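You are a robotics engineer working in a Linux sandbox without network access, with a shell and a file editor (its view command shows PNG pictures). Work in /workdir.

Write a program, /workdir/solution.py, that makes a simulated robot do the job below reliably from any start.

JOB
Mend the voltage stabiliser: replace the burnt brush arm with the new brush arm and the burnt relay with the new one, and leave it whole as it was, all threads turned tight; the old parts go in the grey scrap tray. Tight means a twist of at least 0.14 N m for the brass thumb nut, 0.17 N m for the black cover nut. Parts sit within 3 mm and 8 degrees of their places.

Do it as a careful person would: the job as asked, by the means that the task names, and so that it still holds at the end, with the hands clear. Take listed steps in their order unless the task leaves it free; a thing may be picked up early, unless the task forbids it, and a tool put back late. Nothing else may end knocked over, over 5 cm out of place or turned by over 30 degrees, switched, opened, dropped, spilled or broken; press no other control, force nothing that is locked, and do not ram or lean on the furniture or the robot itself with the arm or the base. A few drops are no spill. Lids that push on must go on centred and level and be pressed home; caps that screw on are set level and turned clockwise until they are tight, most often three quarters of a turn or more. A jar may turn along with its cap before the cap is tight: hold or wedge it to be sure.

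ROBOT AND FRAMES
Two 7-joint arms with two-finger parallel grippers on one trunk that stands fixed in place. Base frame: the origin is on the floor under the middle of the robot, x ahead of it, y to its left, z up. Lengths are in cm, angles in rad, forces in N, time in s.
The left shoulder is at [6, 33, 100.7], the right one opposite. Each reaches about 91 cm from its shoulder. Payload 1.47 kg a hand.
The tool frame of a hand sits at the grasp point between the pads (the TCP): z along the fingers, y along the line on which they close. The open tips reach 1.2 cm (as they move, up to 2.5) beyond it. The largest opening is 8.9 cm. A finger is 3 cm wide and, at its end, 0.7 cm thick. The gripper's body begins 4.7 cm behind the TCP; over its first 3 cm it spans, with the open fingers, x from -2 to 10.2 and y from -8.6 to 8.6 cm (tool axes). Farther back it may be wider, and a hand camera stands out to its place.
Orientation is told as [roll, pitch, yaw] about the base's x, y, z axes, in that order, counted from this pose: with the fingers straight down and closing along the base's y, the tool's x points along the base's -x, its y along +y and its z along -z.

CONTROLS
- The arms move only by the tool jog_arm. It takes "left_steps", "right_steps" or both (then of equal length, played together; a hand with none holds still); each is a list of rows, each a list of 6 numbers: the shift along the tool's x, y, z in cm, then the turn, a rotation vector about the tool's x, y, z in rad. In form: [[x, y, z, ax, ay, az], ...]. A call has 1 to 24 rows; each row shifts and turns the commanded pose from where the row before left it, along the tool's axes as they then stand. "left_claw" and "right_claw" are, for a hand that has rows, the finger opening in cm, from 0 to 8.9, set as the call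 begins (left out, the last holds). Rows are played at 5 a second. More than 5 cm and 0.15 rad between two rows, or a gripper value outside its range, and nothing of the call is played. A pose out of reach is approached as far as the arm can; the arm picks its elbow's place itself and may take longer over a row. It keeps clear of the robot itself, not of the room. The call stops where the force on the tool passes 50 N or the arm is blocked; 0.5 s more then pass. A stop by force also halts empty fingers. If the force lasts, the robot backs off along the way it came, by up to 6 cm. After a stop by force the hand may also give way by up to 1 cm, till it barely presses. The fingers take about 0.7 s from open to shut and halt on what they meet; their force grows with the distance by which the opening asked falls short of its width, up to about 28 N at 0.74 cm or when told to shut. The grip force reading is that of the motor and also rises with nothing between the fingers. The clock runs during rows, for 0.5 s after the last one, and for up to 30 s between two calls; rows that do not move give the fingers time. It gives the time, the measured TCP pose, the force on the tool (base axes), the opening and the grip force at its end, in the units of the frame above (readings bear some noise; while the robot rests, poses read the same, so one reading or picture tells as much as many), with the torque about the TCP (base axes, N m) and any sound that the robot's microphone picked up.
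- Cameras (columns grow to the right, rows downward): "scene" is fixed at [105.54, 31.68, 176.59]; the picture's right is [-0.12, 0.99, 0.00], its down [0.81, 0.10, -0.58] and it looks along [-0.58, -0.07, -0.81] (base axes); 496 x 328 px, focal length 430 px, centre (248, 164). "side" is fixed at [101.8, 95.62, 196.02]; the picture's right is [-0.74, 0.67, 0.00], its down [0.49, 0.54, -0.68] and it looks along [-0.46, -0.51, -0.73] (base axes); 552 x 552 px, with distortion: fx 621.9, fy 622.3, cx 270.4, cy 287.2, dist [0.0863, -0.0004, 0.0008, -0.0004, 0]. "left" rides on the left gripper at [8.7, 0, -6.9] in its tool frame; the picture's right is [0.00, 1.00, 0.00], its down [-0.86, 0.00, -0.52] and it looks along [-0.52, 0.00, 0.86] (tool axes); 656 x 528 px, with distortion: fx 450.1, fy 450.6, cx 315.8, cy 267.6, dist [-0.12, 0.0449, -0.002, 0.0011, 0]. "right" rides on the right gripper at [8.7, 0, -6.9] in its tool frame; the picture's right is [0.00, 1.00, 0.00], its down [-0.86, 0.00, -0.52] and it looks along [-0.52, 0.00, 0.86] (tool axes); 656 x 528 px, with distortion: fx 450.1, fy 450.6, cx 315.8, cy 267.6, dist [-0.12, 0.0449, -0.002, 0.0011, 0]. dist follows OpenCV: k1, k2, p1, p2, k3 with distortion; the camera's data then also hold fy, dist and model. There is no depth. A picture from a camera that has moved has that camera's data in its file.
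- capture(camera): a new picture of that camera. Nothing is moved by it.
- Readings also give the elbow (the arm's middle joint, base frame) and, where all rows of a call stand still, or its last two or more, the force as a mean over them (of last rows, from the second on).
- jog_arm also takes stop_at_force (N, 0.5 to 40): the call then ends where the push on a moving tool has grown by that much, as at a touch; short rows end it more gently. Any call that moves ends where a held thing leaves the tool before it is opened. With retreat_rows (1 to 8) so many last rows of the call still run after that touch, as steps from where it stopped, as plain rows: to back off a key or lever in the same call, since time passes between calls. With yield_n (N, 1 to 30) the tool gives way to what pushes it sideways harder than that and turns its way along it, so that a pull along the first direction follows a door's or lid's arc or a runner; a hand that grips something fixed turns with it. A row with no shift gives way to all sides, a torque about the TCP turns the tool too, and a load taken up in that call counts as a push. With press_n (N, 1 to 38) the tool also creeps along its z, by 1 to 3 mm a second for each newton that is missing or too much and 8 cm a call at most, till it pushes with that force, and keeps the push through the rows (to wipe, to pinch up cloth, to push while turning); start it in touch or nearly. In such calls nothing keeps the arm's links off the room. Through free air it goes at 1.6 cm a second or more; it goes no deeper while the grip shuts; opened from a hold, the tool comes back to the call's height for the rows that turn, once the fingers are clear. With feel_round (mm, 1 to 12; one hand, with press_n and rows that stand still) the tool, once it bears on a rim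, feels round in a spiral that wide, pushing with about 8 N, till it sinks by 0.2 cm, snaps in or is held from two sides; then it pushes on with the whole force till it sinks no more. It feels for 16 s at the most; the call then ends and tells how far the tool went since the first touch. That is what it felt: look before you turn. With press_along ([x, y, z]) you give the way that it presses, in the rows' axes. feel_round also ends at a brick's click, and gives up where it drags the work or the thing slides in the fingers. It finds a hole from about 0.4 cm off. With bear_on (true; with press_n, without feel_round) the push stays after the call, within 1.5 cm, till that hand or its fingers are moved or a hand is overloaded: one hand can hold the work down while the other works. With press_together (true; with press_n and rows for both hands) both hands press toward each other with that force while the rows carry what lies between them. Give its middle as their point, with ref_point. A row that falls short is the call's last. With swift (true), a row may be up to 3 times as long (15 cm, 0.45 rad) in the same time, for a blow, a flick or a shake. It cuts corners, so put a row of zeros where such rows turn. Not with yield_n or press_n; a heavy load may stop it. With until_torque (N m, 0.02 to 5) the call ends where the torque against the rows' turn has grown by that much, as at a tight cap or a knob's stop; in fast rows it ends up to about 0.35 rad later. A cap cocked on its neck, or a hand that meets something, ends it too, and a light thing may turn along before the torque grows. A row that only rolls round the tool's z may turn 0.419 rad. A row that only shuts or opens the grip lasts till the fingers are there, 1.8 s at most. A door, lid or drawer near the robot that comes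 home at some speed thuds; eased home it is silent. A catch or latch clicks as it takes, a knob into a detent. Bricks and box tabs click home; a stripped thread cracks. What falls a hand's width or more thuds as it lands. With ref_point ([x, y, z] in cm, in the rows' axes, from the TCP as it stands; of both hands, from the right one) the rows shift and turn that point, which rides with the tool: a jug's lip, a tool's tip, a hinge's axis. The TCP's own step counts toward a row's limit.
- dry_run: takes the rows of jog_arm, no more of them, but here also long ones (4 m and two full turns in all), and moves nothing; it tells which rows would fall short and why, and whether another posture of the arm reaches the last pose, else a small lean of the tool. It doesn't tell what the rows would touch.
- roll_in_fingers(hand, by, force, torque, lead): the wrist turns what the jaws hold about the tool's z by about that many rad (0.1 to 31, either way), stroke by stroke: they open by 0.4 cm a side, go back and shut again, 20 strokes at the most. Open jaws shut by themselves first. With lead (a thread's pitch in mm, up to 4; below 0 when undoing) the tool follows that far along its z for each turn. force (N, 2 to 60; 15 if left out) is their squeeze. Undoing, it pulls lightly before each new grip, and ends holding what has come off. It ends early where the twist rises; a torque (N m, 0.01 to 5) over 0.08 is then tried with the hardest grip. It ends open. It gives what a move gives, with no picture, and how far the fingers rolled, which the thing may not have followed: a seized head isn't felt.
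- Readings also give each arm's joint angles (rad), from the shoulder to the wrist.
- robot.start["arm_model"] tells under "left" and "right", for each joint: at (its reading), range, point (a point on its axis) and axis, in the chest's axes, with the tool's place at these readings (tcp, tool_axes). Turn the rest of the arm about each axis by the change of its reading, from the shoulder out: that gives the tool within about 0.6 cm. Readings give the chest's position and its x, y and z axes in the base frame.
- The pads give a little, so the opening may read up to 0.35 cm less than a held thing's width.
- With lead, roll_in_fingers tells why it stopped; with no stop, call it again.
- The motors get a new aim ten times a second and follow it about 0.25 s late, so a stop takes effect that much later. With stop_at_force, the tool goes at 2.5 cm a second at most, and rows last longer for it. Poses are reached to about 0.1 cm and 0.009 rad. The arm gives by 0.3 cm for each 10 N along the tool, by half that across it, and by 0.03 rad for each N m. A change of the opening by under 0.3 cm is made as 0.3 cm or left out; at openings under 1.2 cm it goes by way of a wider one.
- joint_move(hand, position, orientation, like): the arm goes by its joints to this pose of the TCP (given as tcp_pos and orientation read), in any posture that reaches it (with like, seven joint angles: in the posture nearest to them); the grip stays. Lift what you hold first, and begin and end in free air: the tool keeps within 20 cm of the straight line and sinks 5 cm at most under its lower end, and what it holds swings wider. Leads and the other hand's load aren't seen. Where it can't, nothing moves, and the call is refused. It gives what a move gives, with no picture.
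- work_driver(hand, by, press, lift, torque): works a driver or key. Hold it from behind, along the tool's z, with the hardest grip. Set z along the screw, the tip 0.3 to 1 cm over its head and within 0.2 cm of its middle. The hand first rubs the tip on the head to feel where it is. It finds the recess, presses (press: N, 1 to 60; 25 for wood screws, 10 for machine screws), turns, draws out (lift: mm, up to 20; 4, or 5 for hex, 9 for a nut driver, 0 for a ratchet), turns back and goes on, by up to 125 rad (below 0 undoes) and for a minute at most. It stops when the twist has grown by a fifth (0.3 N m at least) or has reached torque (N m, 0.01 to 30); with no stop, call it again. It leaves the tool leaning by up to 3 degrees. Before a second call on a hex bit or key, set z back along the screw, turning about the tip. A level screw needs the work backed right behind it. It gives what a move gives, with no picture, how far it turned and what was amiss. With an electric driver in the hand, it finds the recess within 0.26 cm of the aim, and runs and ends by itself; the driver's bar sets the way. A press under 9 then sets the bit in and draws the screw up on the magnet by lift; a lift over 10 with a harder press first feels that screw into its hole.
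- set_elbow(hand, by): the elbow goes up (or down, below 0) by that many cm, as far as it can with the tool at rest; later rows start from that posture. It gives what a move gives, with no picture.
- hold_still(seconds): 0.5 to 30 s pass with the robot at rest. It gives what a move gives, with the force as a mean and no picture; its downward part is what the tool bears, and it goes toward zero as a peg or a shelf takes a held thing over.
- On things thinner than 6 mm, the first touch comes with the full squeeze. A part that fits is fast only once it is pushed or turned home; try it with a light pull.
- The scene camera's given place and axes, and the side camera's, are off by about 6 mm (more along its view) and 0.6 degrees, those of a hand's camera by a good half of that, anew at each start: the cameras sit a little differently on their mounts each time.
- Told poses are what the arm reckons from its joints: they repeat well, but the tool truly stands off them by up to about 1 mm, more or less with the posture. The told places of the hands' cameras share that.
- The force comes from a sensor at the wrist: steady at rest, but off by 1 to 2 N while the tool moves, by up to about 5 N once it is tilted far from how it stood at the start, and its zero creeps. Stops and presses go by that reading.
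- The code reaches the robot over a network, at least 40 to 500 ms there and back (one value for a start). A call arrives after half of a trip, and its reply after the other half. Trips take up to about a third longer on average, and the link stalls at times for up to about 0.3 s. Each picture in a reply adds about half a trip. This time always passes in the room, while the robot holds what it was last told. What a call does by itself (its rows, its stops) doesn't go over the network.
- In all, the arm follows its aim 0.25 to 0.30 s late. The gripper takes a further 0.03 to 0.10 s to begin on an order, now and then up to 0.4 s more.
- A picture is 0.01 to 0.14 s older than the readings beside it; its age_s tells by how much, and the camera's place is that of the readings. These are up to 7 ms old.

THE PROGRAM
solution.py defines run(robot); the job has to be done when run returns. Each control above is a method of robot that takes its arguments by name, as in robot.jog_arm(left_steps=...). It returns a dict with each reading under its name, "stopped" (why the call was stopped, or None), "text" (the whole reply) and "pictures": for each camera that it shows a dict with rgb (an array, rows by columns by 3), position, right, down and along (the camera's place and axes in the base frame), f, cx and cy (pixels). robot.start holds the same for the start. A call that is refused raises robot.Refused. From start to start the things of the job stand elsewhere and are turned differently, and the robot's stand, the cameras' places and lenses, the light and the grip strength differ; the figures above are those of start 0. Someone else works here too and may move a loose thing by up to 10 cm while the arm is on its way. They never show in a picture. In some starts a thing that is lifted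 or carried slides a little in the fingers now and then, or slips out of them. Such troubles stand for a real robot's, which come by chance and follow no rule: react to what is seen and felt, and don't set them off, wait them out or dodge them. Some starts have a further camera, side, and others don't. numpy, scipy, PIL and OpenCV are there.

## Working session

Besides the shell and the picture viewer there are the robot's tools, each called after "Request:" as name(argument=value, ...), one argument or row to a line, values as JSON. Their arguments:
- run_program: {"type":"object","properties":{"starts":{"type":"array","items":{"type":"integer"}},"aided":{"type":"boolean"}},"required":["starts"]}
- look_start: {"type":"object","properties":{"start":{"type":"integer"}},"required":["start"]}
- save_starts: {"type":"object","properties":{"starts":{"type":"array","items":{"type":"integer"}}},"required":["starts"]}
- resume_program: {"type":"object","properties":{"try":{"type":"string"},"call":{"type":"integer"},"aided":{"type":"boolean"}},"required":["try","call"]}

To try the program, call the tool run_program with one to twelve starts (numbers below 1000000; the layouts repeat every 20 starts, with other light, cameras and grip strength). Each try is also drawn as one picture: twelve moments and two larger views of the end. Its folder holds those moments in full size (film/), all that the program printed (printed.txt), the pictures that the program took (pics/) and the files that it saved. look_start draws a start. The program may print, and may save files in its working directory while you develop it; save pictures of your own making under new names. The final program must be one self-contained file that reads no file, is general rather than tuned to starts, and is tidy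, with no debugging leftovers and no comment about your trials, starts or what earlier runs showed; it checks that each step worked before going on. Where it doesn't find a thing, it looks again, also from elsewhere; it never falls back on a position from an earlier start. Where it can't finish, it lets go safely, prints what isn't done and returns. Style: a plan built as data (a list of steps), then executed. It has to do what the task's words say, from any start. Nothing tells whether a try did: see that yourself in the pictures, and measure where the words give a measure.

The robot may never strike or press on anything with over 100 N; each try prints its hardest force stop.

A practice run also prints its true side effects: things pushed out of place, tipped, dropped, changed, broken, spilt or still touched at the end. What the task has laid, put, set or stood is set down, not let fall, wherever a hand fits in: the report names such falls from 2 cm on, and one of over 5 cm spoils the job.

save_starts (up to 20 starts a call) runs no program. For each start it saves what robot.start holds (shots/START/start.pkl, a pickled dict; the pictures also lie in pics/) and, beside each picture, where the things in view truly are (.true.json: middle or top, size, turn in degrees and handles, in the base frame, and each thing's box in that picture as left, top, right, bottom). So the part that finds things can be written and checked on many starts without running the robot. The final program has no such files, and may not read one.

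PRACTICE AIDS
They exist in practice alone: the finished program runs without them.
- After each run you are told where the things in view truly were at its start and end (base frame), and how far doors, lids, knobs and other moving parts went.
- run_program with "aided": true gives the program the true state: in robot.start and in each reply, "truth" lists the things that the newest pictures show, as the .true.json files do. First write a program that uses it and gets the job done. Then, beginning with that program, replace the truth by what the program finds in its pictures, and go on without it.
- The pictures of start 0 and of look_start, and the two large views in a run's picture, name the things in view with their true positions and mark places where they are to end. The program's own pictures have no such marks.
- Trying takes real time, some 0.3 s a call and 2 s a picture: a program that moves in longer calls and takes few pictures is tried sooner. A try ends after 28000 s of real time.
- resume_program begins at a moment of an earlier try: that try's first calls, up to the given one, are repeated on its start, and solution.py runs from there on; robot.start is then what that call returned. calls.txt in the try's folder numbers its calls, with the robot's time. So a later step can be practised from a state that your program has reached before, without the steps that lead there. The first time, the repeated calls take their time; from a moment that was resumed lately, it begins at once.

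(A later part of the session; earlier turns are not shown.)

```bash
cd /workdir && cat src/e_bench.py
```

```text
# ---------------------------------------------------------------- what is known of the bench

BENCH_GUESS = 76.0
GOOD, SURE = 0.5, 0.6  # the grades from which a fit is believed, and from which a search is ended
FIXTURES = ("cover", "chassis", "spares tray", "scrap tray")

Find = namedtuple("Find", "pose grade views")


class Bench:
    """Where the things are, and the looks and moves that keep track of them."""

    def __init__(self, robot):
        self.robot = robot
        self.left, self.right = Hand(robot, "left"), Hand(robot, "right")
        self.hand = self.left  # the hand at work: the right one only fetches what the left one cannot
        self.level = BENCH_GUESS
        self.at = {}  # where each thing was last seen or put
        self.solids = {name: list(shape.solids) for name, shape in SHAPES.items()}
        self.fitted = {"chassis", "cover", "first cover nut", "second cover nut",
                       "brass nut", "burnt arm", "burnt relay"}
        self.seats = {name: seat.pose for name, seat in SEATS.items()}
        self.astray = set()  # the parts that may have fallen over or away
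        self.held, self.grip, self.grasp = None, None, None  # the part in the hand, and its pose in the tool's frame
        self.grid = np.stack(np.meshgrid(np.arange(15.0, 95), np.arange(-60.0, 110), indexing="ij"), -1)
        self.top, self.bare = None, None  # the cells of the grid that are on the bench, and where its wood is bare
        self.reserved = {}  # the places kept free for things
        self.label = None  # the print on the new relay, by which its ends and sides are told apart

    def seat(self, name):
        return self.at["chassis"] @ self.seats[name]

    def middle(self, name):
        return self.at[name] @ SHAPES[name].middle

    def casing(self):
        """What is to be seen of the stabiliser."""
        return "cover" if "cover" in self.fitted else "chassis"

    def update(self, name, pose):
        """Notes a thing's new pose; what is fitted to the stabiliser goes along with it."""
        if name == self.casing():
            change = pose @ self.at[name].inverse()
            self.at.update({other: change @ self.at[other] for other in self.fitted if other in self.at})
        self.at[name] = pose

    def relief(self, without=None):
        """The heights of all things but the part in the hand; of one more, only what sticks out of its body."""
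        solids = [pose @ solid for name, pose in self.at.items() if name not in (without, self.held, *self.astray)
                  for solid in self.solids[name]]
        if without not in (None, self.held, "cover"):
            solids += [self.at[without] @ solid for solid in self.solids[without][1:]]
        return Relief(self.level, solids)

    # ---- moving

    def travel(self, goal, claw=None):
        """Goes to a pose, or to as near above it as is safe, in an arc over what stands in the way."""
        hand, relief, gap = self.hand, self.relief(), 1.2 if self.held else 2.0
        load = self.grasp @ SHAPES[self.held].points if self.held else np.zeros((0, 3))

        def clear(pose, *openings):
            points = np.concatenate([load, *(p for o in openings for p in hand_points(round(o, 1), round(o, 1)))])
            return pose.p[2] + gap - min(relief.gap(pose @ points, 2.0), relief.wrist_gap(pose))

        openings = hand.opening, hand.opening if claw is None else claw
        if clear(hand.pose, *openings) > hand.pose.p[2] + 0.3:
            hand.move(hand.within_reach(hand.pose.at_height(clear(hand.pose, *openings))), pace=1.5)
        if hand.swivel > 1.4 and not self.held:
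            self.straighten()
        way = hand.way_to(hand.within_reach(goal.at_height(max(goal.p[2], clear(goal, *openings)))), 2.8)
        need, index = np.array([clear(pose, *openings) for pose in way]), np.arange(len(way))
        heights = (need - 2.0 * np.maximum(np.abs(index - index[:, None]) - 1, 0)).max(1)
        way = [hand.within_reach(pose.at_height(max(height, pose.p[2]))) for pose, height in zip(way, heights)]
        if way[0].p[2] > hand.pose.p[2] + 1:
            hand.move(way[0], pace=2.0)
        hand.arrive([hand.pose] + way[1:], claw)

    def straighten(self):
        """Brings the arm back to its usual posture, high over the bench; by stages if its wrist has flipped."""
        hand = self.hand
        high = hand.pose.at_height(max(hand.pose.p[2], self.level + 24))
        hand.feel(hand.within_reach(high), 15, 0.5)
        ahead = hand.linkage.shoulder + 48 * rot_z(hand.linkage.bearing(high.p))[:, 0]
        goal = hand.down_at(ahead).at_height(self.level + 26)
        try:
            hand.swing(goal)
        except self.robot.Refused:
            hand.swing(goal, hand.joints)
            bent_back = hand.linkage.solve(goal) * [1, 1, 1, 1, 1, -0.4, 1]
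            for joints in np.linspace(hand.joints, bent_back, 4)[1:]:
                hand.swing(Pose(*hand.linkage.forward(joints)[:2]), joints)
            hand.move(goal, pace=2.0)

    def descend(self, goal, claw=None):
        """Goes to above a pose, and then warily down to it."""
        self.travel(goal, claw)
        if length(goal.p - self.hand.pose.p) > 0.3 and self.hand.feel(goal, 7, 0.5):
            raise Trouble("the hand met something on its way down")

    def rest(self, hand):
        """Where a hand waits, out of the other one's way."""
        if hand is self.right:
            return pointing_down(28, -52, self.level + 30, 1.2)
        return hand.down_at(hand.linkage.shoulder + [30, 18, 8])

    def work_with(self, hand):
        """Lets a hand take over from the other, empty one."""
        if hand is not self.hand:
            self.travel(self.rest(self.hand))
            self.hand = hand

    # ---- looking

    def look(self):
        """A picture of the hand's camera, with the part in the hand left out."""
        view = self.hand.view()
        return view.hide(view.tool @ self.grasp @ SHAPES[self.held].points) if self.held else view

    def look_at(self, place, distance, twist=None):
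        """A picture from over a place; with no twist given, the wrist stays about as it is."""
        twist = np.clip(self.hand.twist, -2, 2) if twist is None else twist
        self.travel(self.hand.over(place, distance, twist), None if self.held else 7.0)
        return self.look()

    def sight(self, name, view, span=0.0):
        """Fits a thing in a view, at or within a span of where it was last seen."""
        shape, last = SHAPES[name], self.at[name]
        free = (0, 1, 5) if self.hand.mount.any() else (0, 1, 2, 5)
        pose, grade = match([view], shape, around(last, 0.25), free)
        if grade < 0.65 and span:
            elsewhere, rival = spot(self.screened(name, view), shape, last, span, free, partial(self.vacant, name))
            if rival > grade + 0.1:
                pose, grade = elsewhere, rival
        if grade < GOOD:
            return False
        if shape.period == np.pi and pose.R[:, 0] @ last.R[:, 0] < 0:
            pose = ends_swapped(shape, pose, pose.R[:, 2])
        self.update(name, pose.at_height(last.p[2]))
        return True

    def vacant(self, name, places):
        """At which of some places a thing can be: a big one only on the bench, a part not inside another one."""
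        if name in FIXTURES:
            cells = np.clip(places[:, :2] - self.grid[0, 0], 0, np.array(self.top.shape) - 1)
            return self.top[tuple(cells.round().astype(int).T)] > 0
        gaps = [np.hypot(*(places - self.middle(other)).T[:2]) for other in self.rivals(name)]
        return np.all([np.ones(len(places)), *[gap > 1.6 for gap in gaps]], 0)

    def rivals(self, name):
        """The other parts that could be taken for a part: the loose ones, and its twin wherever that is."""
        others = set() if name in FIXTURES else set(self.at) - {name, self.held, *self.astray, *FIXTURES}
        return [other for other in others if other not in self.fitted or SHAPES[other] is SHAPES[name]]

    def screened(self, name, view, place=None):
        """A view with a part's rivals left out, and whatever stands in front of the place where it may be."""
        for other in self.rivals(name):
            shape = SHAPES[other]
            view.hide(self.at[other] @ (shape.middle + 1.15 * (shape.solids[0] - shape.middle)))
        for other in () if place is None or name in FIXTURES else FIXTURES:
            part, eye = self.at[other].inverse() @ [place, view.camera.p]
            for solid in SHAPES[other].solids:
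                nearest = np.clip(part, solid.min(0), solid.max(0))
                if (eye - nearest) @ (nearest - part) > 0:
                    view.hide(self.at[other] @ solid)
        return view

    def find(self, name, twist=None):
        """Looks for a thing from above its last place, and then from elsewhere."""
        if name in self.fitted:
            name = self.casing()
        if name not in self.astray:
            near = 15 if name in FIXTURES else 11
            for distance, turn in ((near, twist), (22, 0.0), (22, 2.1), (22, -2.1))[:4 if name in FIXTURES else 2]:
                last = self.at[name]
                if self.sight(name, self.look_at(self.aim(name), distance, turn), 13):
                    if self.at[name].away(last) > 1:
                        self.look_round(name)
                        self.sight(name, self.look_at(self.aim(name), near, twist), 2)
                    return
        if name in FIXTURES and name not in self.astray:
            raise Trouble(f"the {name} is not to be seen")
        self.locate(name)

    def aim(self, name):
        """The place to point at for a good view of a thing."""
        return self.at[name] @ [0, 0, 4] if name in ("cover", "chassis") else self.middle(name)

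    def beside(self, name, place, span):
        """The big things, other than a named one, that stand in the open within a span of a place."""
        hidden = {name, self.held, *self.astray, *(self.fitted - {self.casing()})}
        return [other for other in FIXTURES if other not in hidden and self.at[other].away(Pose(place)) < span]

    def look_round(self, name):
        """Checks on the big things beside one that has moved."""
        for other in self.beside(name, self.at[name].p, 20):
            self.sight(other, self.look_at(self.aim(other), 20), 13)

    def locate(self, name):
        """Searches for a part that may lie anywhere and on any side, in wider and wider steps along the bench."""
        self.astray.add(name)
        self.fitted.discard(name)
        shape, last, heading, finds = SHAPES[name], self.middle(name), self.at[name].R[:, 0], []
        for shift in ((0, 0), (0, 0), (-6, 16), (-6, -16), (8, 16), (8, -16), (0, 36), (0, -36)):
            centre = np.r_[last[:2] + shift, self.level + 2]
            turn = np.clip(self.hand.twist, -0.5, 0.5)
            views = [self.look_at(centre, 31 if name == "cover" else 21, turn + twist) for twist in (0.0, 2.0, -2.0)]
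            for other in self.beside(name, centre, 16):
                self.sight(other, views[0], 13)
            examined = [find.pose @ shape.middle for find in finds if find.pose]
            pose, grade = self.scan(name, [self.screened(name, view) for view in views], centre, examined)
            if grade > 0.3:
                finds.append(self.examine(name, pose, turn))
                if finds[-1].grade >= SURE:
                    break
        pose, grade, views = max(finds, key=lambda find: find.grade, default=Find(None, 0.0, []))
        if grade < GOOD - 0.02:
            raise Trouble(f"the {name} is not to be seen")
        if name == "cover" and pose.R[:, 0] @ heading < 0:
            pose = ends_swapped(shape, pose, pose.R[:, 2])
        if name == "new relay" and self.label is not None:
            pose = right_way_round(views, shape, pose, RELAY_LID, self.label)
        self.at[name] = at_rest(shape, pose)
        self.astray.discard(name)
        self.note_if_fitted(name)

    def scan(self, name, views, centre, examined):
        """The best fit of a stray part in some views, lying on whatever is near a centre but at no examined place."""
        shape, relief = SHAPES[name], self.relief()
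        if name == "cover":
            places = centre + lattice(16, 1.2, np.arange(6.9, 20, 1.2))
            return hunt(views, shape, places[np.argsort(-patches(views, shape.cue, places, 3))[:700]])
        places = centre + lattice(15, 0.4, np.arange(-1.6, 11, 0.45))
        lying = (places[:, 2] > relief.under(places, 0) - 0.1) & (places[:, 2] < relief.under(places, 1.2) + shape.size)
        for place in examined:
            lying &= np.linalg.norm(places - place, axis=1) > 1.2
        return hunt(views, shape, blobs(views, shape, places[lying & self.vacant(name, places)]))

    def examine(self, name, pose, turn):
        """Takes close looks at what may be a stray part."""
        shape, middle = SHAPES[name], pose @ SHAPES[name].middle
        views = [self.screened(name, self.look_at(middle, 16 if name == "cover" else 12, turn + twist), middle)
                 for twist in (-2.0, 0.0, 2.0)]
        fitted = refit(views, shape, pose)
        if fitted[1] < 0.7:
            fitted = max(fitted, hunt(views, shape, middle + NEARBY), key=lambda m: m[1])
        return Find(*fitted, views)

    def note_if_fitted(self, name):
        """Counts a part that has dropped back onto its stud or into its socket as fitted."""
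        if name not in self.seats or any(SEATS[other] is SEATS[name] for other in self.fitted & set(SEATS)):
            return
        offset = self.seat(name).inverse() @ self.at[name]
        if length(offset.p[:2]) < 0.5 and offset.tilt < 0.25 and abs(offset.p[2]) < 0.7 * SEATS[name].entry:
            self.fitted.add(name)

    # ---- the first looks

    def survey(self):
        """Finds the stabiliser, the trays and the bare bench."""
        height = BENCH_GUESS + 30
        self.right.swing(pointing_down(44, -20, height, -0.3))
        views = [self.right.view()]
        self.right.move(self.rest(self.right))
        self.left.swing(pointing_down(44, 58, height, -0.3))
        views.append(self.left.view())
        for y, yaw in ((30, 0.9), (6, 0.4)):
            self.left.move(pointing_down(48, y, height, yaw))
            views.append(self.left.view())
        views.append(room_view(self.robot.capture(camera="scene")["pictures"]["scene"]))
        self.map_bench(views)
        seed = upright(55, 10, BENCH_GUESS)
        for name in ("cover", "spares tray", "scrap tray"):
            for y in (-5, 20, 45, None):
                pose, grade = max((spot(view, SHAPES[name], seed, 55, (0, 1, 2, 5), partial(self.vacant, name))
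                                   for view in views[::-1]), key=lambda m: m[1])
                if grade >= GOOD + 0.05 or y is None:
                    break
                self.left.move(self.left.over(np.array([58, y, BENCH_GUESS]), 32, 1.5))
                views.append(self.left.view())
            if grade < GOOD:
                raise Trouble(f"the {name} is not to be seen")
            self.at[name] = pose.at_height(BENCH_GUESS)
        self.at["chassis"] = self.at["cover"]
        self.at.update({name: self.seat(name) for name in ("first cover nut", "second cover nut")})

    def map_bench(self, views):
        cells = np.dstack([self.grid, np.full(self.grid.shape[:2], self.level)])
        wood, votes = 0.0, 0.0
        for view in views:
            pixels = view.project(cells)
            seen = view.sees(pixels) & ((cells - view.camera.p) @ view.camera.R[:, 2] > 5)
            wood = wood + seen * view.sample(cv2.GaussianBlur(view.cue("wood"), (0, 0), 2), pixels)
            votes = votes + seen
        self.bare = cv2.medianBlur((wood > 0.4 * np.maximum(votes, 1)).astype(np.uint8), 5)
        broad = cv2.morphologyEx(self.bare, cv2.MORPH_OPEN, np.ones((5, 5)))
        patches = [p for p in cv2.findContours(broad, cv2.RETR_EXTERNAL, 1)[0] if cv2.contourArea(p) > 150]
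        if not patches:
            raise Trouble("the bench is not to be seen")
        corners = cv2.boxPoints(cv2.minAreaRect(np.concatenate(patches)))
        self.top = cv2.fillConvexPoly(np.zeros_like(broad), corners.round().astype(np.int32), 1)

    def touch(self, point, yaw):
        """Feels with the shut finger tips for a surface near a point, and gives its height."""
        hand = self.hand
        probe = pointing_down(*point, yaw).raised(tip_reach(0))
        probe = min(probe, probe.turned(np.pi), key=lambda pose: abs(hand.twist_at(pose)))
        self.descend(probe.raised(1.8), 0)
        if not hand.feel(probe.raised(-1.8), 3, 0.2):
            raise Trouble("the finger tips found nothing to touch")
        touched = hand.pose
        hand.move(touched.raised(0.5))
        hand.feel(touched.raised(-0.4), 3, 0.06)
        return hand.pose.p[2] - tip_reach(0)

    def calibrate(self):
        """Feels for the height of the cover, and corrects the left camera's mount by views of it."""
        hand = self.hand
        hand.mount[:] = 0
        self.find("cover", 0.0)
        cover = self.at["cover"]
        points = [cover @ [-s * 2.5, s * 3.6, COVER_TOP] for s in (1, -1)]
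        self.level = self.touch(min(points, key=lambda p: hand.overreach(pointing_down(*p))), cover.yaw) - COVER_TOP
        rise = self.level - cover.p[2]
        self.at = {name: pose.raised(rise) for name, pose in self.at.items()}
        along, views = rot_z(hand.linkage.bearing(cover.p)), []
        for shift, twist, height in (((0, 0), -2.3, 17), ((0, 0), -0.8, 23), ((0, 0), 0.8, 17), ((0, 0), 2.3, 23),
                                     ((-6, 6), 1.2, 18), ((-6, -6), -1.2, 18)):
            self.travel(hand.down_at(cover.p + along @ [*shift, rise + height], twist), 8.9)
            views.append(hand.view())
        nuts = [piece for s in (1, -1) for piece in (circle(7 * s, 4 * s, 10.6, 1.17, "-red", -1),
                                                     circle(7 * s, 4 * s, 10.6, 0.27, count=12))]
        edges = Samples(*SHAPES["cover"].edges.pieces, *nuts)
        pose, share, _ = fit(views, edges, self.at["cover"], reaches=(24, 16, 10, 6, 4, 3, 2), calibrate=True)
        if share < 0.6 or length(hand.mount[:3]) > 1.5:
            raise Trouble("the camera's views of the cover do not agree")
        self.update("cover", pose)

    def find_spares(self):
        """Finds the new parts in their tray."""
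        self.find("spares tray", 0.0)
        tray = self.at["spares tray"]
        views = [self.look_at(tray.p, 16, twist) for twist in (0.6, -1.5)]
        for name, height in (("new arm", 1.4), ("new relay", 1.7)):
            pose, grade = max((spot(view, SHAPES[name], tray.raised(height), 7) for view in views), key=lambda m: m[1])
            if grade >= GOOD:
                self.at[name] = pose
                self.solids["spares tray"].append(tray.inverse() @ pose @ HOLDERS[name])
            else:
                self.at[name] = tray
                self.locate(name)
        if self.at["new relay"].R[:, 0] @ self.at["new arm"].R[:, 0] < 0:
            self.at["new relay"] = self.at["new relay"].turned(np.pi)
        prints = [lettering(view, RELAY_LID, self.at["new relay"]) for view in views]
        self.label = max((p for p in prints if p is not None), key=np.std, default=None)

    def inspect(self):
        """Finds which way round the open chassis stands, and where its parts sit."""
        chassis, shape = self.at["chassis"], SHAPES["chassis"]
        for twist in (None, 2.1, -2.1):
            view = self.look_at(self.aim("chassis"), 17, twist)
            pose, grade = match([view], shape, around(chassis, 0.25) + around(chassis.turned(np.pi), 0.25))
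            if grade < GOOD:
                pose, grade = spot(view, shape, chassis, 13)
            if grade >= GOOD:
                break
        else:
            raise Trouble("the open chassis is not to be seen")
        if np.cos(pose.yaw - chassis.yaw) < 0:
            for name in ("cover", "first cover nut", "second cover nut"):
                self.seats[name] = upright(0, 0, 0, np.pi) @ self.seats[name]
        self.at["chassis"] = pose
        self.at.update({name: self.seat(name) for name in ("brass nut", "burnt arm", "burnt relay")})

    # ---- free places

    def free_places(self, name, footprint):
        """Poses on the bare bench that have room for a footprint, the nearest to the stabiliser first."""
        taken = np.ones_like(self.bare)
        for other, pose in [*self.at.items(), *self.reserved.items()]:
            if other != name or other in self.fitted:
                outline = (pose @ SHAPES[other].points)[:, :2] - self.grid[0, 0]
                cv2.fillConvexPoly(taken, cv2.convexHull(outline[:, ::-1].round().astype(np.int32)), 0)
        bare, top, clear = (cv2.distanceTransform(np.pad(m, 1), cv2.DIST_L2, 5)[1:-1, 1:-1]
                            for m in (self.bare, self.top, taken))
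        room = np.min([bare + 1.5, top + 1.5 * (name == "cover"), clear], 0) * self.bare
        chassis, shoulder, found = self.at["chassis"], self.left.linkage.shoulder, []
        for turn in (0, 0.5, -0.5, 1, -1, np.pi / 2)[:6 if len(footprint) > 1 else 1]:
            cells = np.argwhere(room > 3)
            spread = (footprint @ rot_z(chassis.yaw + turn).T)[:, :2].round().astype(int)
            covered = np.clip(cells[:, None] + spread, 0, np.array(room.shape) - 1)
            for cell, least in zip(cells, room[covered[..., 0], covered[..., 1]].min(1)):
                pose = upright(*self.grid[tuple(cell)], self.level, chassis.yaw + turn)
                radius = length((pose.p - shoulder)[:2])
                if least > 3 and 36 < radius < 68:
                    awkward = 4 * abs(turn) + max(45 - radius, 0, 4 * (radius - 64))
                    found.append((pose.away(chassis) + 6 * max(8.5 - least, 0) + awkward, pose))
        return [pose for _, pose in sorted(found, key=lambda f: f[0])]
```

```bash
cd /workdir && cat src/c_things.py src/d_room.py; ls runs/051*; cat dev/lg.sh
```

```text
# ---------------------------------------------------------------- the things of the job


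class Shape:
    """The model of a thing. Its frame lies at its foot, with x along its long side.

    `solids` are convex sets of points that enclose it; of a part, the first is the one to be held.
    `size` is its radius, `cue` its material, and it looks the same after a turn by `period` (0: after any).
    `rests` are the ways in which a part may come to lie, and `aim` is where it is best held.
    """

    def __init__(self, edges, marks, solids, size, period, cue="", rests=(np.eye(3),), aim=None):
        self.edges, self.marks, self.solids, self.size, self.period = edges, marks, solids, size, period
        self.cue, self.rests = cue, rests
        self.points = np.concatenate(solids)
        self.low, self.high = solids[0].min(0), solids[0].max(0)
        self.middle = (self.low + self.high) / 2
        self.aim = self.middle if aim is None else np.array(aim, float)


WALL_TOP, COVER_TOP, STUD_TOP = 8.8, 9.0, 10.2
HUB = (-2.6, 0.4)  # the middle of the coil, on the chassis
PITCH, COLLAR = 0.1, 0.4  # of the nuts
ON_SIDE, ON_END, ON_TOP = rot([np.pi / 2, 0, 0]), rot([0, np.pi / 2, 0]), rot([np.pi, 0, 0])


def nut_shape(radius, neck, height, cue):
    """A knurled drum on a narrower collar."""
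    top = on_face(UP, circle(0, 0, height, 0.27, count=16))
    underside = on_face(-UP, circle(0, 0, 0, 0.27, count=16), circle(0, 0, 0, neck, count=20))
    return Shape(Samples(*drum_ridges(radius, COLLAR, height, cue, 32), *top, *underside),
                 Samples(*halo(drum_ridges(radius, COLLAR, height, cue, 10), 0.35, 0.5)),
                 [np.r_[drum(0, 0, (COLLAR, height), radius), drum(0, 0, (0,), neck)]],
                 1.8, 0, cue, (np.eye(3), ON_SIDE, ON_TOP, rot([0.72, 0, 0])))


def arm_shape(cue):
    body = (-0.9, 4), (-0.8, 0.8), (0, 1)
    top = on_face(UP, *rectangle((2.1, 3.8), (-0.3, 0.3), 1.02, "yellow", gap=0.12),
                  circle(0, 0, 1, 0.27, count=12), circle(1.2, 0, 1, 0.21, count=12))
    underside = on_face(-UP, circle(0, 0, 0, 0.27, count=12), circle(1.2, 0, 0, 0.21, count=12))
    strip = [spots(look, [(x, 0, z) for x in (2.4, 3, 3.5)], face)
             for look, z, face in (("brass", 1, UP), ("-brass", 0, -UP))]
    return Shape(Samples(*box_ridges(body, cue, 0.2), *top, *underside),
                 Samples(*halo(box_ridges(body, cue, 1.2), 0.3, 0.6), *strip),
                 [block(*body, 1), block((3, 3.7), (-0.3, 0.3), (-0.6, 0))], 2.5, 2 * np.pi, cue,
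                 (np.eye(3), ON_TOP, ON_SIDE, ON_SIDE.T, ON_END.T), (0.7, 0, 0.5))


def relay_shape(cue):
    body = (-1.4, 1.4), (-1.05, 1.05), (0, 3.3)
    return Shape(Samples(*box_ridges(body, cue, 0.17)), Samples(*halo(box_ridges(body, cue, 1), 0.35, 0.6)),
                 [block(*body, 1), block((-0.75, 0.75), (-0.3, 0.3), (-0.8, 0))], 2.4, np.pi, cue,
                 (np.eye(3), ON_SIDE, ON_END))


def tray_shape(half_x, half_y, height, cue):
    x, y = np.array([-half_x, half_x]), np.array([-half_y, half_y])
    edges = Samples(*rectangle(x, y, height, cue, -1, 0.3, 1), *rectangle(x, y, 0.1, "", 1, 0.6, 1),
                    *rectangle(x + [0.3, -0.3], y + [0.3, -0.3], height, "", 1, 0.6, 1))
    marks = Samples(*rectangle(x * 0.82, y * 0.82, height / 2, cue, gap=3),
                    *[piece for other in ("-" + cue, "wood") for z, facing in ((height, -1), (0, 1))
                      for piece in rectangle(x * 1.18, y * 1.18, z, other, facing, 3)])
    rims = [block(x, s * (half_y - np.array([0, 0.7])), (0, height)) for s in (1, -1)]
    rims += [block(s * (half_x - np.array([0, 0.7])), y, (0, height)) for s in (1, -1)]
    return Shape(edges, marks, [block(x, y, (0, 0.35)), *rims], 8.5, np.pi)


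def cover_shape():
    x, y = (-8.55, 8.55), (-6.1, 6.1)
    skirts = [edge((8.55 * e, *a), (8.55 * e, *b), out, "red", (e, 0, 0), 0.6) for e in (1, -1)
              for a, b, out in (((-6.1, 0.8), (6.1, 0.8), (0, 0, -1)), ((-6.1, 1), (-6.1, 8.5), (0, -1, 0)),
                                ((6.1, 1), (6.1, 8.5), (0, 1, 0)))]
    edges = Samples(*rectangle(x, y, COVER_TOP, "red", -1, 0.3, 0.3),
                    *rectangle(x, y, COVER_TOP, "", 1, 0.4, 0.3), *skirts)
    marks = Samples(*rectangle((-7.4, 7.4), (-5, 5), COVER_TOP, "red", gap=3),
                    *[spots("red", [(8.55 * e, -5, 2), (8.55 * e, 5, 2)], (e, 0, 0)) for e in (1, -1)],
                    spots("cool", [(-2.5, 0, 12), (0, 0, 12), (2.5, 0, 12)]),
                    *rectangle((-9.7, 9.7), (-7.2, 7.2), COVER_TOP, "-red", -1, 3),
                    spots("-red", [(a, b, COVER_TOP) for a in (-6, 0, 6) for b in (-7.2, 7.2)]))
    solids = [block((-4.2, 4.2), (-0.7, 0.7), (9.8, 12), 2), block(x, y, (WALL_TOP, COVER_TOP), 2),
              *[block((8.55 * e,), y, (0.8, COVER_TOP), 2) for e in (1, -1)]]
    slants = [rot(tilt * axis) for tilt in (0.25, 0.5, 0.8) for axis in spokes(8, 0)[:4]]
    return Shape(edges, marks, solids, 7.0, np.pi, "red", (np.eye(3), *slants))


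def chassis_shape():
    x, sides = (-8.2, 8.2), ((-6, -5.7), (5.7, 6))
    walls = [block(x, y, (0, WALL_TOP)) for y in sides]
    screens = walls + [block((-5.8, 0.6), (-2.8, 3.6), (0, 4.9))]
    rims = [piece for y in sides for piece in rectangle(x, y, WALL_TOP, "white", gap=0.7)]
    ends = [edge((8.19 * e, *a), (8.19 * e, *b), (e, 0, 0), "white", (-e, 0, 0), 0.45) for e in (1, -1)
            for a, b in (((-5.7, 0.84), (5.7, 0.84)), ((-5.7, 1), (-5.7, WALL_TOP)), ((5.7, 1), (5.7, WALL_TOP)))]
    board = rectangle((2.2, 7.75), (-3.2, 2.8), 1.26, "green", gap=0.4)
    coil = [circle(*HUB, 5.01, 2.88, count=40), circle(*HUB, 5.53, 1.7, "", -1)]
    marks = Samples(circle(*HUB, 5, 3.3, "brown", count=10),
                    spots("green", [(7.2, 2.2, 1.26), (5.5, 2.2, 1.26), (7.3, -2.8, 1.26)]),
                    spots("white", [(a, b, 7.5) for a in (-7, -3.5, 0, 3.5, 7) for b in (-5.69, 5.69)]),
                    *rectangle((-9.4, 9.4), (-7, 7), WALL_TOP, "-white", -1, 3), solids=screens)
    solids = [block(x, (-6, 6), (0, 0.85)), *walls, block((2.2, 7.75), (-3.2, 2.8), (0, 1.4)),
              block((3.2, 6.35), (-2, 0.4), (0, 3.3)), drum(3, 1.9, (0, 2.7), 0.45),
              drum(*HUB, (0, 5), 4.05, 24), drum(*HUB, (0, 5.55), 1.7), drum(*HUB, (0, 7.65), 0.25),
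              *[drum(7 * s, 4 * s, (0, z), r) for s in (1, -1) for z, r in ((WALL_TOP, 0.5), (STUD_TOP, 0.25))]]
    return Shape(Samples(*rims, *ends, *board, *coil, solids=screens), marks, solids, 7.0, 2 * np.pi)


BLACK_NUT = nut_shape(1.17, 0.73, 1.6, "cool")
SHAPES = {"cover": cover_shape(), "chassis": chassis_shape(),
          "spares tray": tray_shape(5.5, 7, 1.6, "green"), "scrap tray": tray_shape(6.5, 5.5, 2.8, "cool"),
          "first cover nut": BLACK_NUT, "second cover nut": BLACK_NUT, "brass nut": nut_shape(1.08, 0.61, 1.5, "brass"),
          "burnt arm": arm_shape("soot"), "new arm": arm_shape("white"),
          "burnt relay": relay_shape("brown"), "new relay": relay_shape("yellow")}

# Where the parts belong on the chassis, and how far above that they first meet a stud or the socket.
Seat = namedtuple("Seat", "pose entry")
ARM_SEAT, RELAY_SEAT = Seat(upright(*HUB, 5.6), 2.05), Seat(upright(4.8, -0.8, 3.3), 0.8)
SEATS = {"cover": Seat(upright(0, 0, 0), 1.4), "brass nut": Seat(upright(*HUB, 6.6), 1.05),
         "first cover nut": Seat(upright(7, 4, COVER_TOP), 1.2),
         "second cover nut": Seat(upright(-7, -4, COVER_TOP), 1.2),
         "burnt arm": ARM_SEAT, "new arm": ARM_SEAT, "burnt relay": RELAY_SEAT, "new relay": RELAY_SEAT}

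RELAY_LID = np.stack(np.meshgrid(np.arange(-1.3, 1.31, 0.04), np.arange(-0.92, 0.93, 0.04), 3.3), -1)[:, :, 0]

# The blocks that the new parts stand on in their tray, in the parts' frames.
HOLDERS = {"new arm": block((-0.9, 2.7), (-1.05, 1.05), (-1, 0)),
           "new relay": block((-1.8, 1.8), (-1.25, 1.25), (-1.3, 0))}


# ---------------------------------------------------------------- room for the hand

WRIST_RING = drum(0, 0, (-WRIST,), 7.6)  # where the middle of the wrist may be, in the tool's frame


class Relief:
    """The height of the bench and of what stands on it, as a map."""

    CORNER, CELL, CELLS = np.array([10.0, -70.0]), 0.1, np.array([900, 1900])

    def __init__(self, bench, solids):
        self.bench, self.solids, self.maps = bench, sorted(solids, key=lambda solid: solid[:, 2].max()), {}

    def cells(self, points):
        return np.clip((points[:, :2] - self.CORNER) / self.CELL + 0.5, 0, self.CELLS - 1).astype(np.int32)

    def under(self, points, margin):
        """The greatest height within a margin of each point."""
        if margin not in self.maps:
            heights = self.maps[margin] = np.full(self.CELLS, self.bench, np.float32)
            for solid in self.solids:
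                outline, top = cv2.convexHull(self.cells(solid)[:, ::-1].copy()), float(solid[:, 2].max())
                cv2.fillConvexPoly(heights, outline, top)
                cv2.polylines(heights, [outline], True, top, max(1, round(2 * margin / self.CELL)))
        return self.maps[margin][tuple(self.cells(points).T)]

    def gap(self, points, margin):
        """How far some points could sink before they met anything."""
        return float((points[:, 2] - self.under(points, margin)).min())

    def wrist_gap(self, tool):
        """How far the wrist could sink towards the tall things, to whichever side of the hand the arm puts it."""
        ring = tool @ WRIST_RING
        heights = self.under(ring, 5.0)
        return float(np.where(heights > self.bench + 5.5, ring[:, 2] - 6.5 - heights, np.inf).min())

    def room(self, tool, grip, care=1.0):
        """How far the hand could sink at a pose, with its fingers anywhere between shut on a part and open.

        Its margins shrink as `care` goes from 1 to 0.
        """
        fingers, body = hand_points(grip.width, grip.opening)
        return min(self.gap(tool @ fingers, 0.2 * care), self.gap(tool @ body, 0.9 * care) - 0.3 * care,
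                   self.wrist_gap(tool))


@lru_cache(maxsize=None)
def hand_points(width, opening):
    """Points, in the tool's frame, on the fingers and on the rest of the hand."""
    tip, inner, outer = tip_reach(width), width / 2, opening / 2
    fingers, body = [], [block((-2.3, 2.3), (-5.1, 5.1), (-8, -4.6), 1.3), drum(0, 0, np.arange(-20, -8, 1.3), 5, 24),
                         block((7, 10.7), (-2.5, 2.5), (-9.5, -6.2), 1.3), block((-5.5, 7), (-1.8, 1.8), (-8,), 1.3)]
    for side in (-1, 1):
        fingers += [block((-1.5, 1.5), side * np.array([inner + 0.1, outer + out]), tip - np.array(back), 0.45)
                    for out, back in ((0.7, (0, 1.1)), (1.2, (1.1, 3.8)), (2.0, (3.8, 5)))]
        body += [block((-1.3, 1.3), side * np.array([inner + 1, outer + 3.5]), (tip - 5,), 1.3),
                 block((-1, 1), side * np.array([3, 5.3 + 0.43 * opening]), (-8, -3.3 - 0.2 * width), 1.3)]
    return np.concatenate(fingers), np.concatenate(body)


# A way to hold a part: the tool's pose in the part's frame, the part's width there, and the opening around it.
Grip = namedtuple("Grip", "pose width opening cost")


def grip_from_above(shape, height, yaw=0.0):
    """The upright grip with the finger tips at a height on a part; its camera looks towards `yaw`."""
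    width = float(np.abs(rot_z(yaw)[:2, 1]) @ (shape.high - shape.low)[:2])
    return Grip(pointing_down(*shape.aim[:2], height + tip_reach(width), yaw), width, width + 1.1, 0.0)


def pinches(shape, up):
    """The level lines along which the fingers can close on a part: direction, width and the points they may meet."""
    extent = shape.high - shape.low
    inside = np.stack(np.meshgrid(*[np.linspace(-0.45, 0.45, 8)] * 3), -1).reshape(-1, 3) * extent
    lines = [(axis, axis @ extent, inside * (1 - axis)) for axis in np.eye(3)]
    if shape.period == 0:
        lines = [(spoke, extent[0], (0.7 * inside + COLLAR / 2) * UP) for spoke in spokes(16, 0)[:8]] + lines[2:]
    return [(axis, round(float(width), 2), np.unique(face, axis=0) + shape.middle)
            for axis, width, face in lines if abs(axis @ up) < 0.4 and width < 6]


def grips(shape, part):
    """The ways to hold a part that lies at a pose, best first."""
    up, found = part.R[2], []
    ground = (shape.solids[0] @ up).min()
    aside, depth = (a.ravel() for a in np.meshgrid([0, -0.5, 0.5, -1, 1, -1.4, 1.4],
                                                   [0.6, 0.5, 0.4, 0.28, 0.1, -0.15, -0.45]))
    for axis, width, face in pinches(shape, up):
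        centre = shape.aim + axis * (axis @ (shape.middle - shape.aim))
        for y, tilt in ((y, tilt) for y in (axis, -axis) for tilt in np.radians(np.arange(-40, 65, 8))):
            z = rot(tilt * y) @ unit(y * (y @ up) - up)
            R = np.c_[np.cross(y, z), y, z]
            local = (face - centre) @ R
            covered = ((np.abs(local[:, 0] + aside[:, None]) < 1.5) & (local[:, 2] < depth[:, None])).mean(1)
            tips = centre + depth[:, None] * z - aside[:, None] * R[:, 0]
            lowest = tips @ up - 1.5 * abs(R[:, 0] @ up) - (width / 2 + 1.2) * abs(y @ up)
            cost = 2 * abs(tilt) + 3 * (1 - covered / max(covered.max(), 0.1)) + 0.5 * np.abs(aside) + 0.08 * width**2
            for k in np.flatnonzero((covered >= 0.24) & (lowest > ground + 0.18)):
                pose = Pose(tips[k] - tip_reach(width) * z, R)
                found += [Grip(pose, width, width + 1.1, cost[k]), Grip(pose, width, width + 0.6, cost[k] + 0.7)]
    return found


def at_rest(shape, pose, slant=0.09):
    """A fitted pose in the form that the grips expect: a nut's x axis level, and a near-level face level."""
    if shape.period == 0 and abs(pose.R[2, 2]) < 0.9999:
        x = unit(np.cross(UP, pose.R[:, 2]))
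        pose = Pose(pose.p, np.c_[x, np.cross(pose.R[:, 2], x), pose.R[:, 2]])
    top = pose.R @ np.where(np.abs(pose.R[2]) == np.abs(pose.R[2]).max(), np.sign(pose.R[2]), 0)
    if top[2] < np.cos(slant):
        return pose
    R = rot(np.cross(top, UP) / np.sinc(np.arccos(min(top[2], 1)) / np.pi)) @ pose.R
    return Pose(pose @ shape.middle - R @ shape.middle, R)


def leeway(shape, up, side):
    """How far a part may lean to a side and still settle with one of its directions up."""
    points = shape.points - shape.middle
    depth = -(points @ up).min()
    return np.arctan2(np.abs(points[points @ up < 0.65 - depth] @ side).max(), depth)
runs/051_start400:
calls.txt
ck00_0.pkl
ck01_12.pkl
ck02_34.pkl
ck03_40.pkl
ck04_42.pkl
ck05_108.pkl
ck06_178.pkl
ck07_198.pkl
ck08_201.pkl
ck09_265.pkl
ck10_295.pkl
ck11_316.pkl
ck12_390.pkl
ck13_448.pkl
ck14_601.pkl
ck15_659.pkl
ck16_809.pkl
ck17_886.pkl
ck18_886.pkl
ck19_889.pkl
film
film.png
log.txt
pics
printed.txt
solution.py
views.pkl

runs/051_start401:
calls.txt
ck00_0.pkl
ck01_12.pkl
ck02_33.pkl
ck03_39.pkl
ck04_41.pkl
ck05_106.pkl
ck06_170.pkl
ck07_193.pkl
ck08_196.pkl
ck09_262.pkl
ck10_288.pkl
ck11_312.pkl
ck12_427.pkl
ck13_489.pkl
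ck14_630.pkl
ck15_712.pkl
ck16_790.pkl
ck17_953.pkl
ck18_953.pkl
ck19_956.pkl
film
film.png
log.txt
pics
printed.txt
solution.py
views.pkl

runs/051_start404:
calls.txt
ck00_0.pkl
ck01_12.pkl
ck02_36.pkl
ck03_42.pkl
ck04_58.pkl
ck05_130.pkl
ck06_197.pkl
ck07_217.pkl
ck08_220.pkl
ck09_321.pkl
ck10_351.pkl
film
film.png
log.txt
pics
printed.txt
solution.py
views.pkl

runs/051_start406:
calls.txt
ck00_0.pkl
ck01_12.pkl
ck02_35.pkl
ck03_41.pkl
ck04_43.pkl
ck05_110.pkl
ck06_183.pkl
ck07_231.pkl
ck08_234.pkl
ck09_301.pkl
ck10_330.pkl
ck11_352.pkl
ck12_427.pkl
ck13_515.pkl
film
film.png
log.txt
pics
printed.txt
solution.py
views.pkl

runs/051_start409:
calls.txt
ck00_0.pkl
ck01_12.pkl
ck02_34.pkl
ck03_40.pkl
ck04_42.pkl
ck05_112.pkl
ck06_180.pkl
ck07_203.pkl
ck08_206.pkl
ck09_297.pkl
ck10_324.pkl
ck11_345.pkl
ck12_419.pkl
ck13_480.pkl
ck14_532.pkl
ck15_585.pkl
ck16_665.pkl
ck17_806.pkl
ck18_806.pkl
ck19_809.pkl
film
film.png
log.txt
pics
printed.txt
solution.py
views.pkl

runs/051_start411:
calls.txt
ck00_0.pkl
ck01_12.pkl
ck02_33.pkl
ck03_39.pkl
ck04_41.pkl
ck05_137.pkl
ck06_202.pkl
ck07_224.pkl
ck08_227.pkl
ck09_322.pkl
ck10_350.pkl
ck11_376.pkl
ck12_515.pkl
ck13_584.pkl
ck14_634.pkl
ck15_661.pkl
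ck16_810.pkl
ck17_889.pkl
ck18_889.pkl
ck19_891.pkl
film
film.png
log.txt
pics
printed.txt
solution.py
views.pkl

runs/051_start412:
calls.txt
ck00_0.pkl
ck01_12.pkl
ck02_34.pkl
ck03_40.pkl
ck04_42.pkl
ck05_108.pkl
ck06_175.pkl
ck07_196.pkl
ck08_199.pkl
ck09_266.pkl
ck10_294.pkl
ck11_348.pkl
ck12_421.pkl
ck13_475.pkl
film
film.png
log.txt
pics
printed.txt
solution.py
views.pkl

runs/051_start413:
calls.txt
ck00_0.pkl
ck01_12.pkl
ck02_37.pkl
ck03_43.pkl
ck04_45.pkl
ck05_111.pkl
ck06_181.pkl
ck07_232.pkl
ck08_235.pkl
ck09_301.pkl
ck10_328.pkl
ck11_691.pkl
ck12_767.pkl
ck13_821.pkl
ck14_1153.pkl
ck15_1178.pkl
ck16_1257.pkl
ck17_1340.pkl
ck18_1340.pkl
ck19_1342.pkl
film
film.png
log.txt
pics
printed.txt
solution.py
views.pkl

runs/051_start417:
calls.txt
ck00_0.pkl
ck01_12.pkl
ck02_32.pkl
ck03_38.pkl
ck04_40.pkl
ck05_106.pkl
ck06_174.pkl
ck07_196.pkl
ck08_199.pkl
ck09_262.pkl
ck10_325.pkl
ck11_352.pkl
ck12_426.pkl
ck13_483.pkl
ck14_634.pkl
ck15_693.pkl
ck16_862.pkl
ck17_944.pkl
ck18_944.pkl
ck19_947.pkl
film
film.png
log.txt
pics
printed.txt
solution.py
views.pkl

runs/051_start418:
calls.txt
ck00_0.pkl
ck01_12.pkl
ck02_33.pkl
ck03_39.pkl
ck04_41.pkl
ck05_107.pkl
ck06_176.pkl
ck07_197.pkl
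ck08_200.pkl
ck09_295.pkl
ck10_323.pkl
film
film.png
log.txt
pics
printed.txt
solution.py
views.pkl
#!/bin/sh
# lg.sh RUN FROM TO : compact log between call numbers
awk -v a=$2 -v b=$3 '/^  #[0-9]+ /{n=substr($1,2)+0} n>=a&&n<=b' /workdir/runs/$1*/log.txt | grep -v "capture" | sed 's/ q3,7=[-0-9.]*,/ q/; s/ q3,5,6,7=/ q/; s/steps=//; s/stop_at_force/saf/; s/stopped in row [0-9]* ([a-z]* hand)://; s/; the commanded pose is now the measured one//; s/the force on the tool.*//; s/-> l /> /; s/  */ /g; s/ mount .*//; s/0,0,0,0,0,0.0/0/; s/,0,0,-\?0.0\]/]/' | cut -c1-${4:-200}
```

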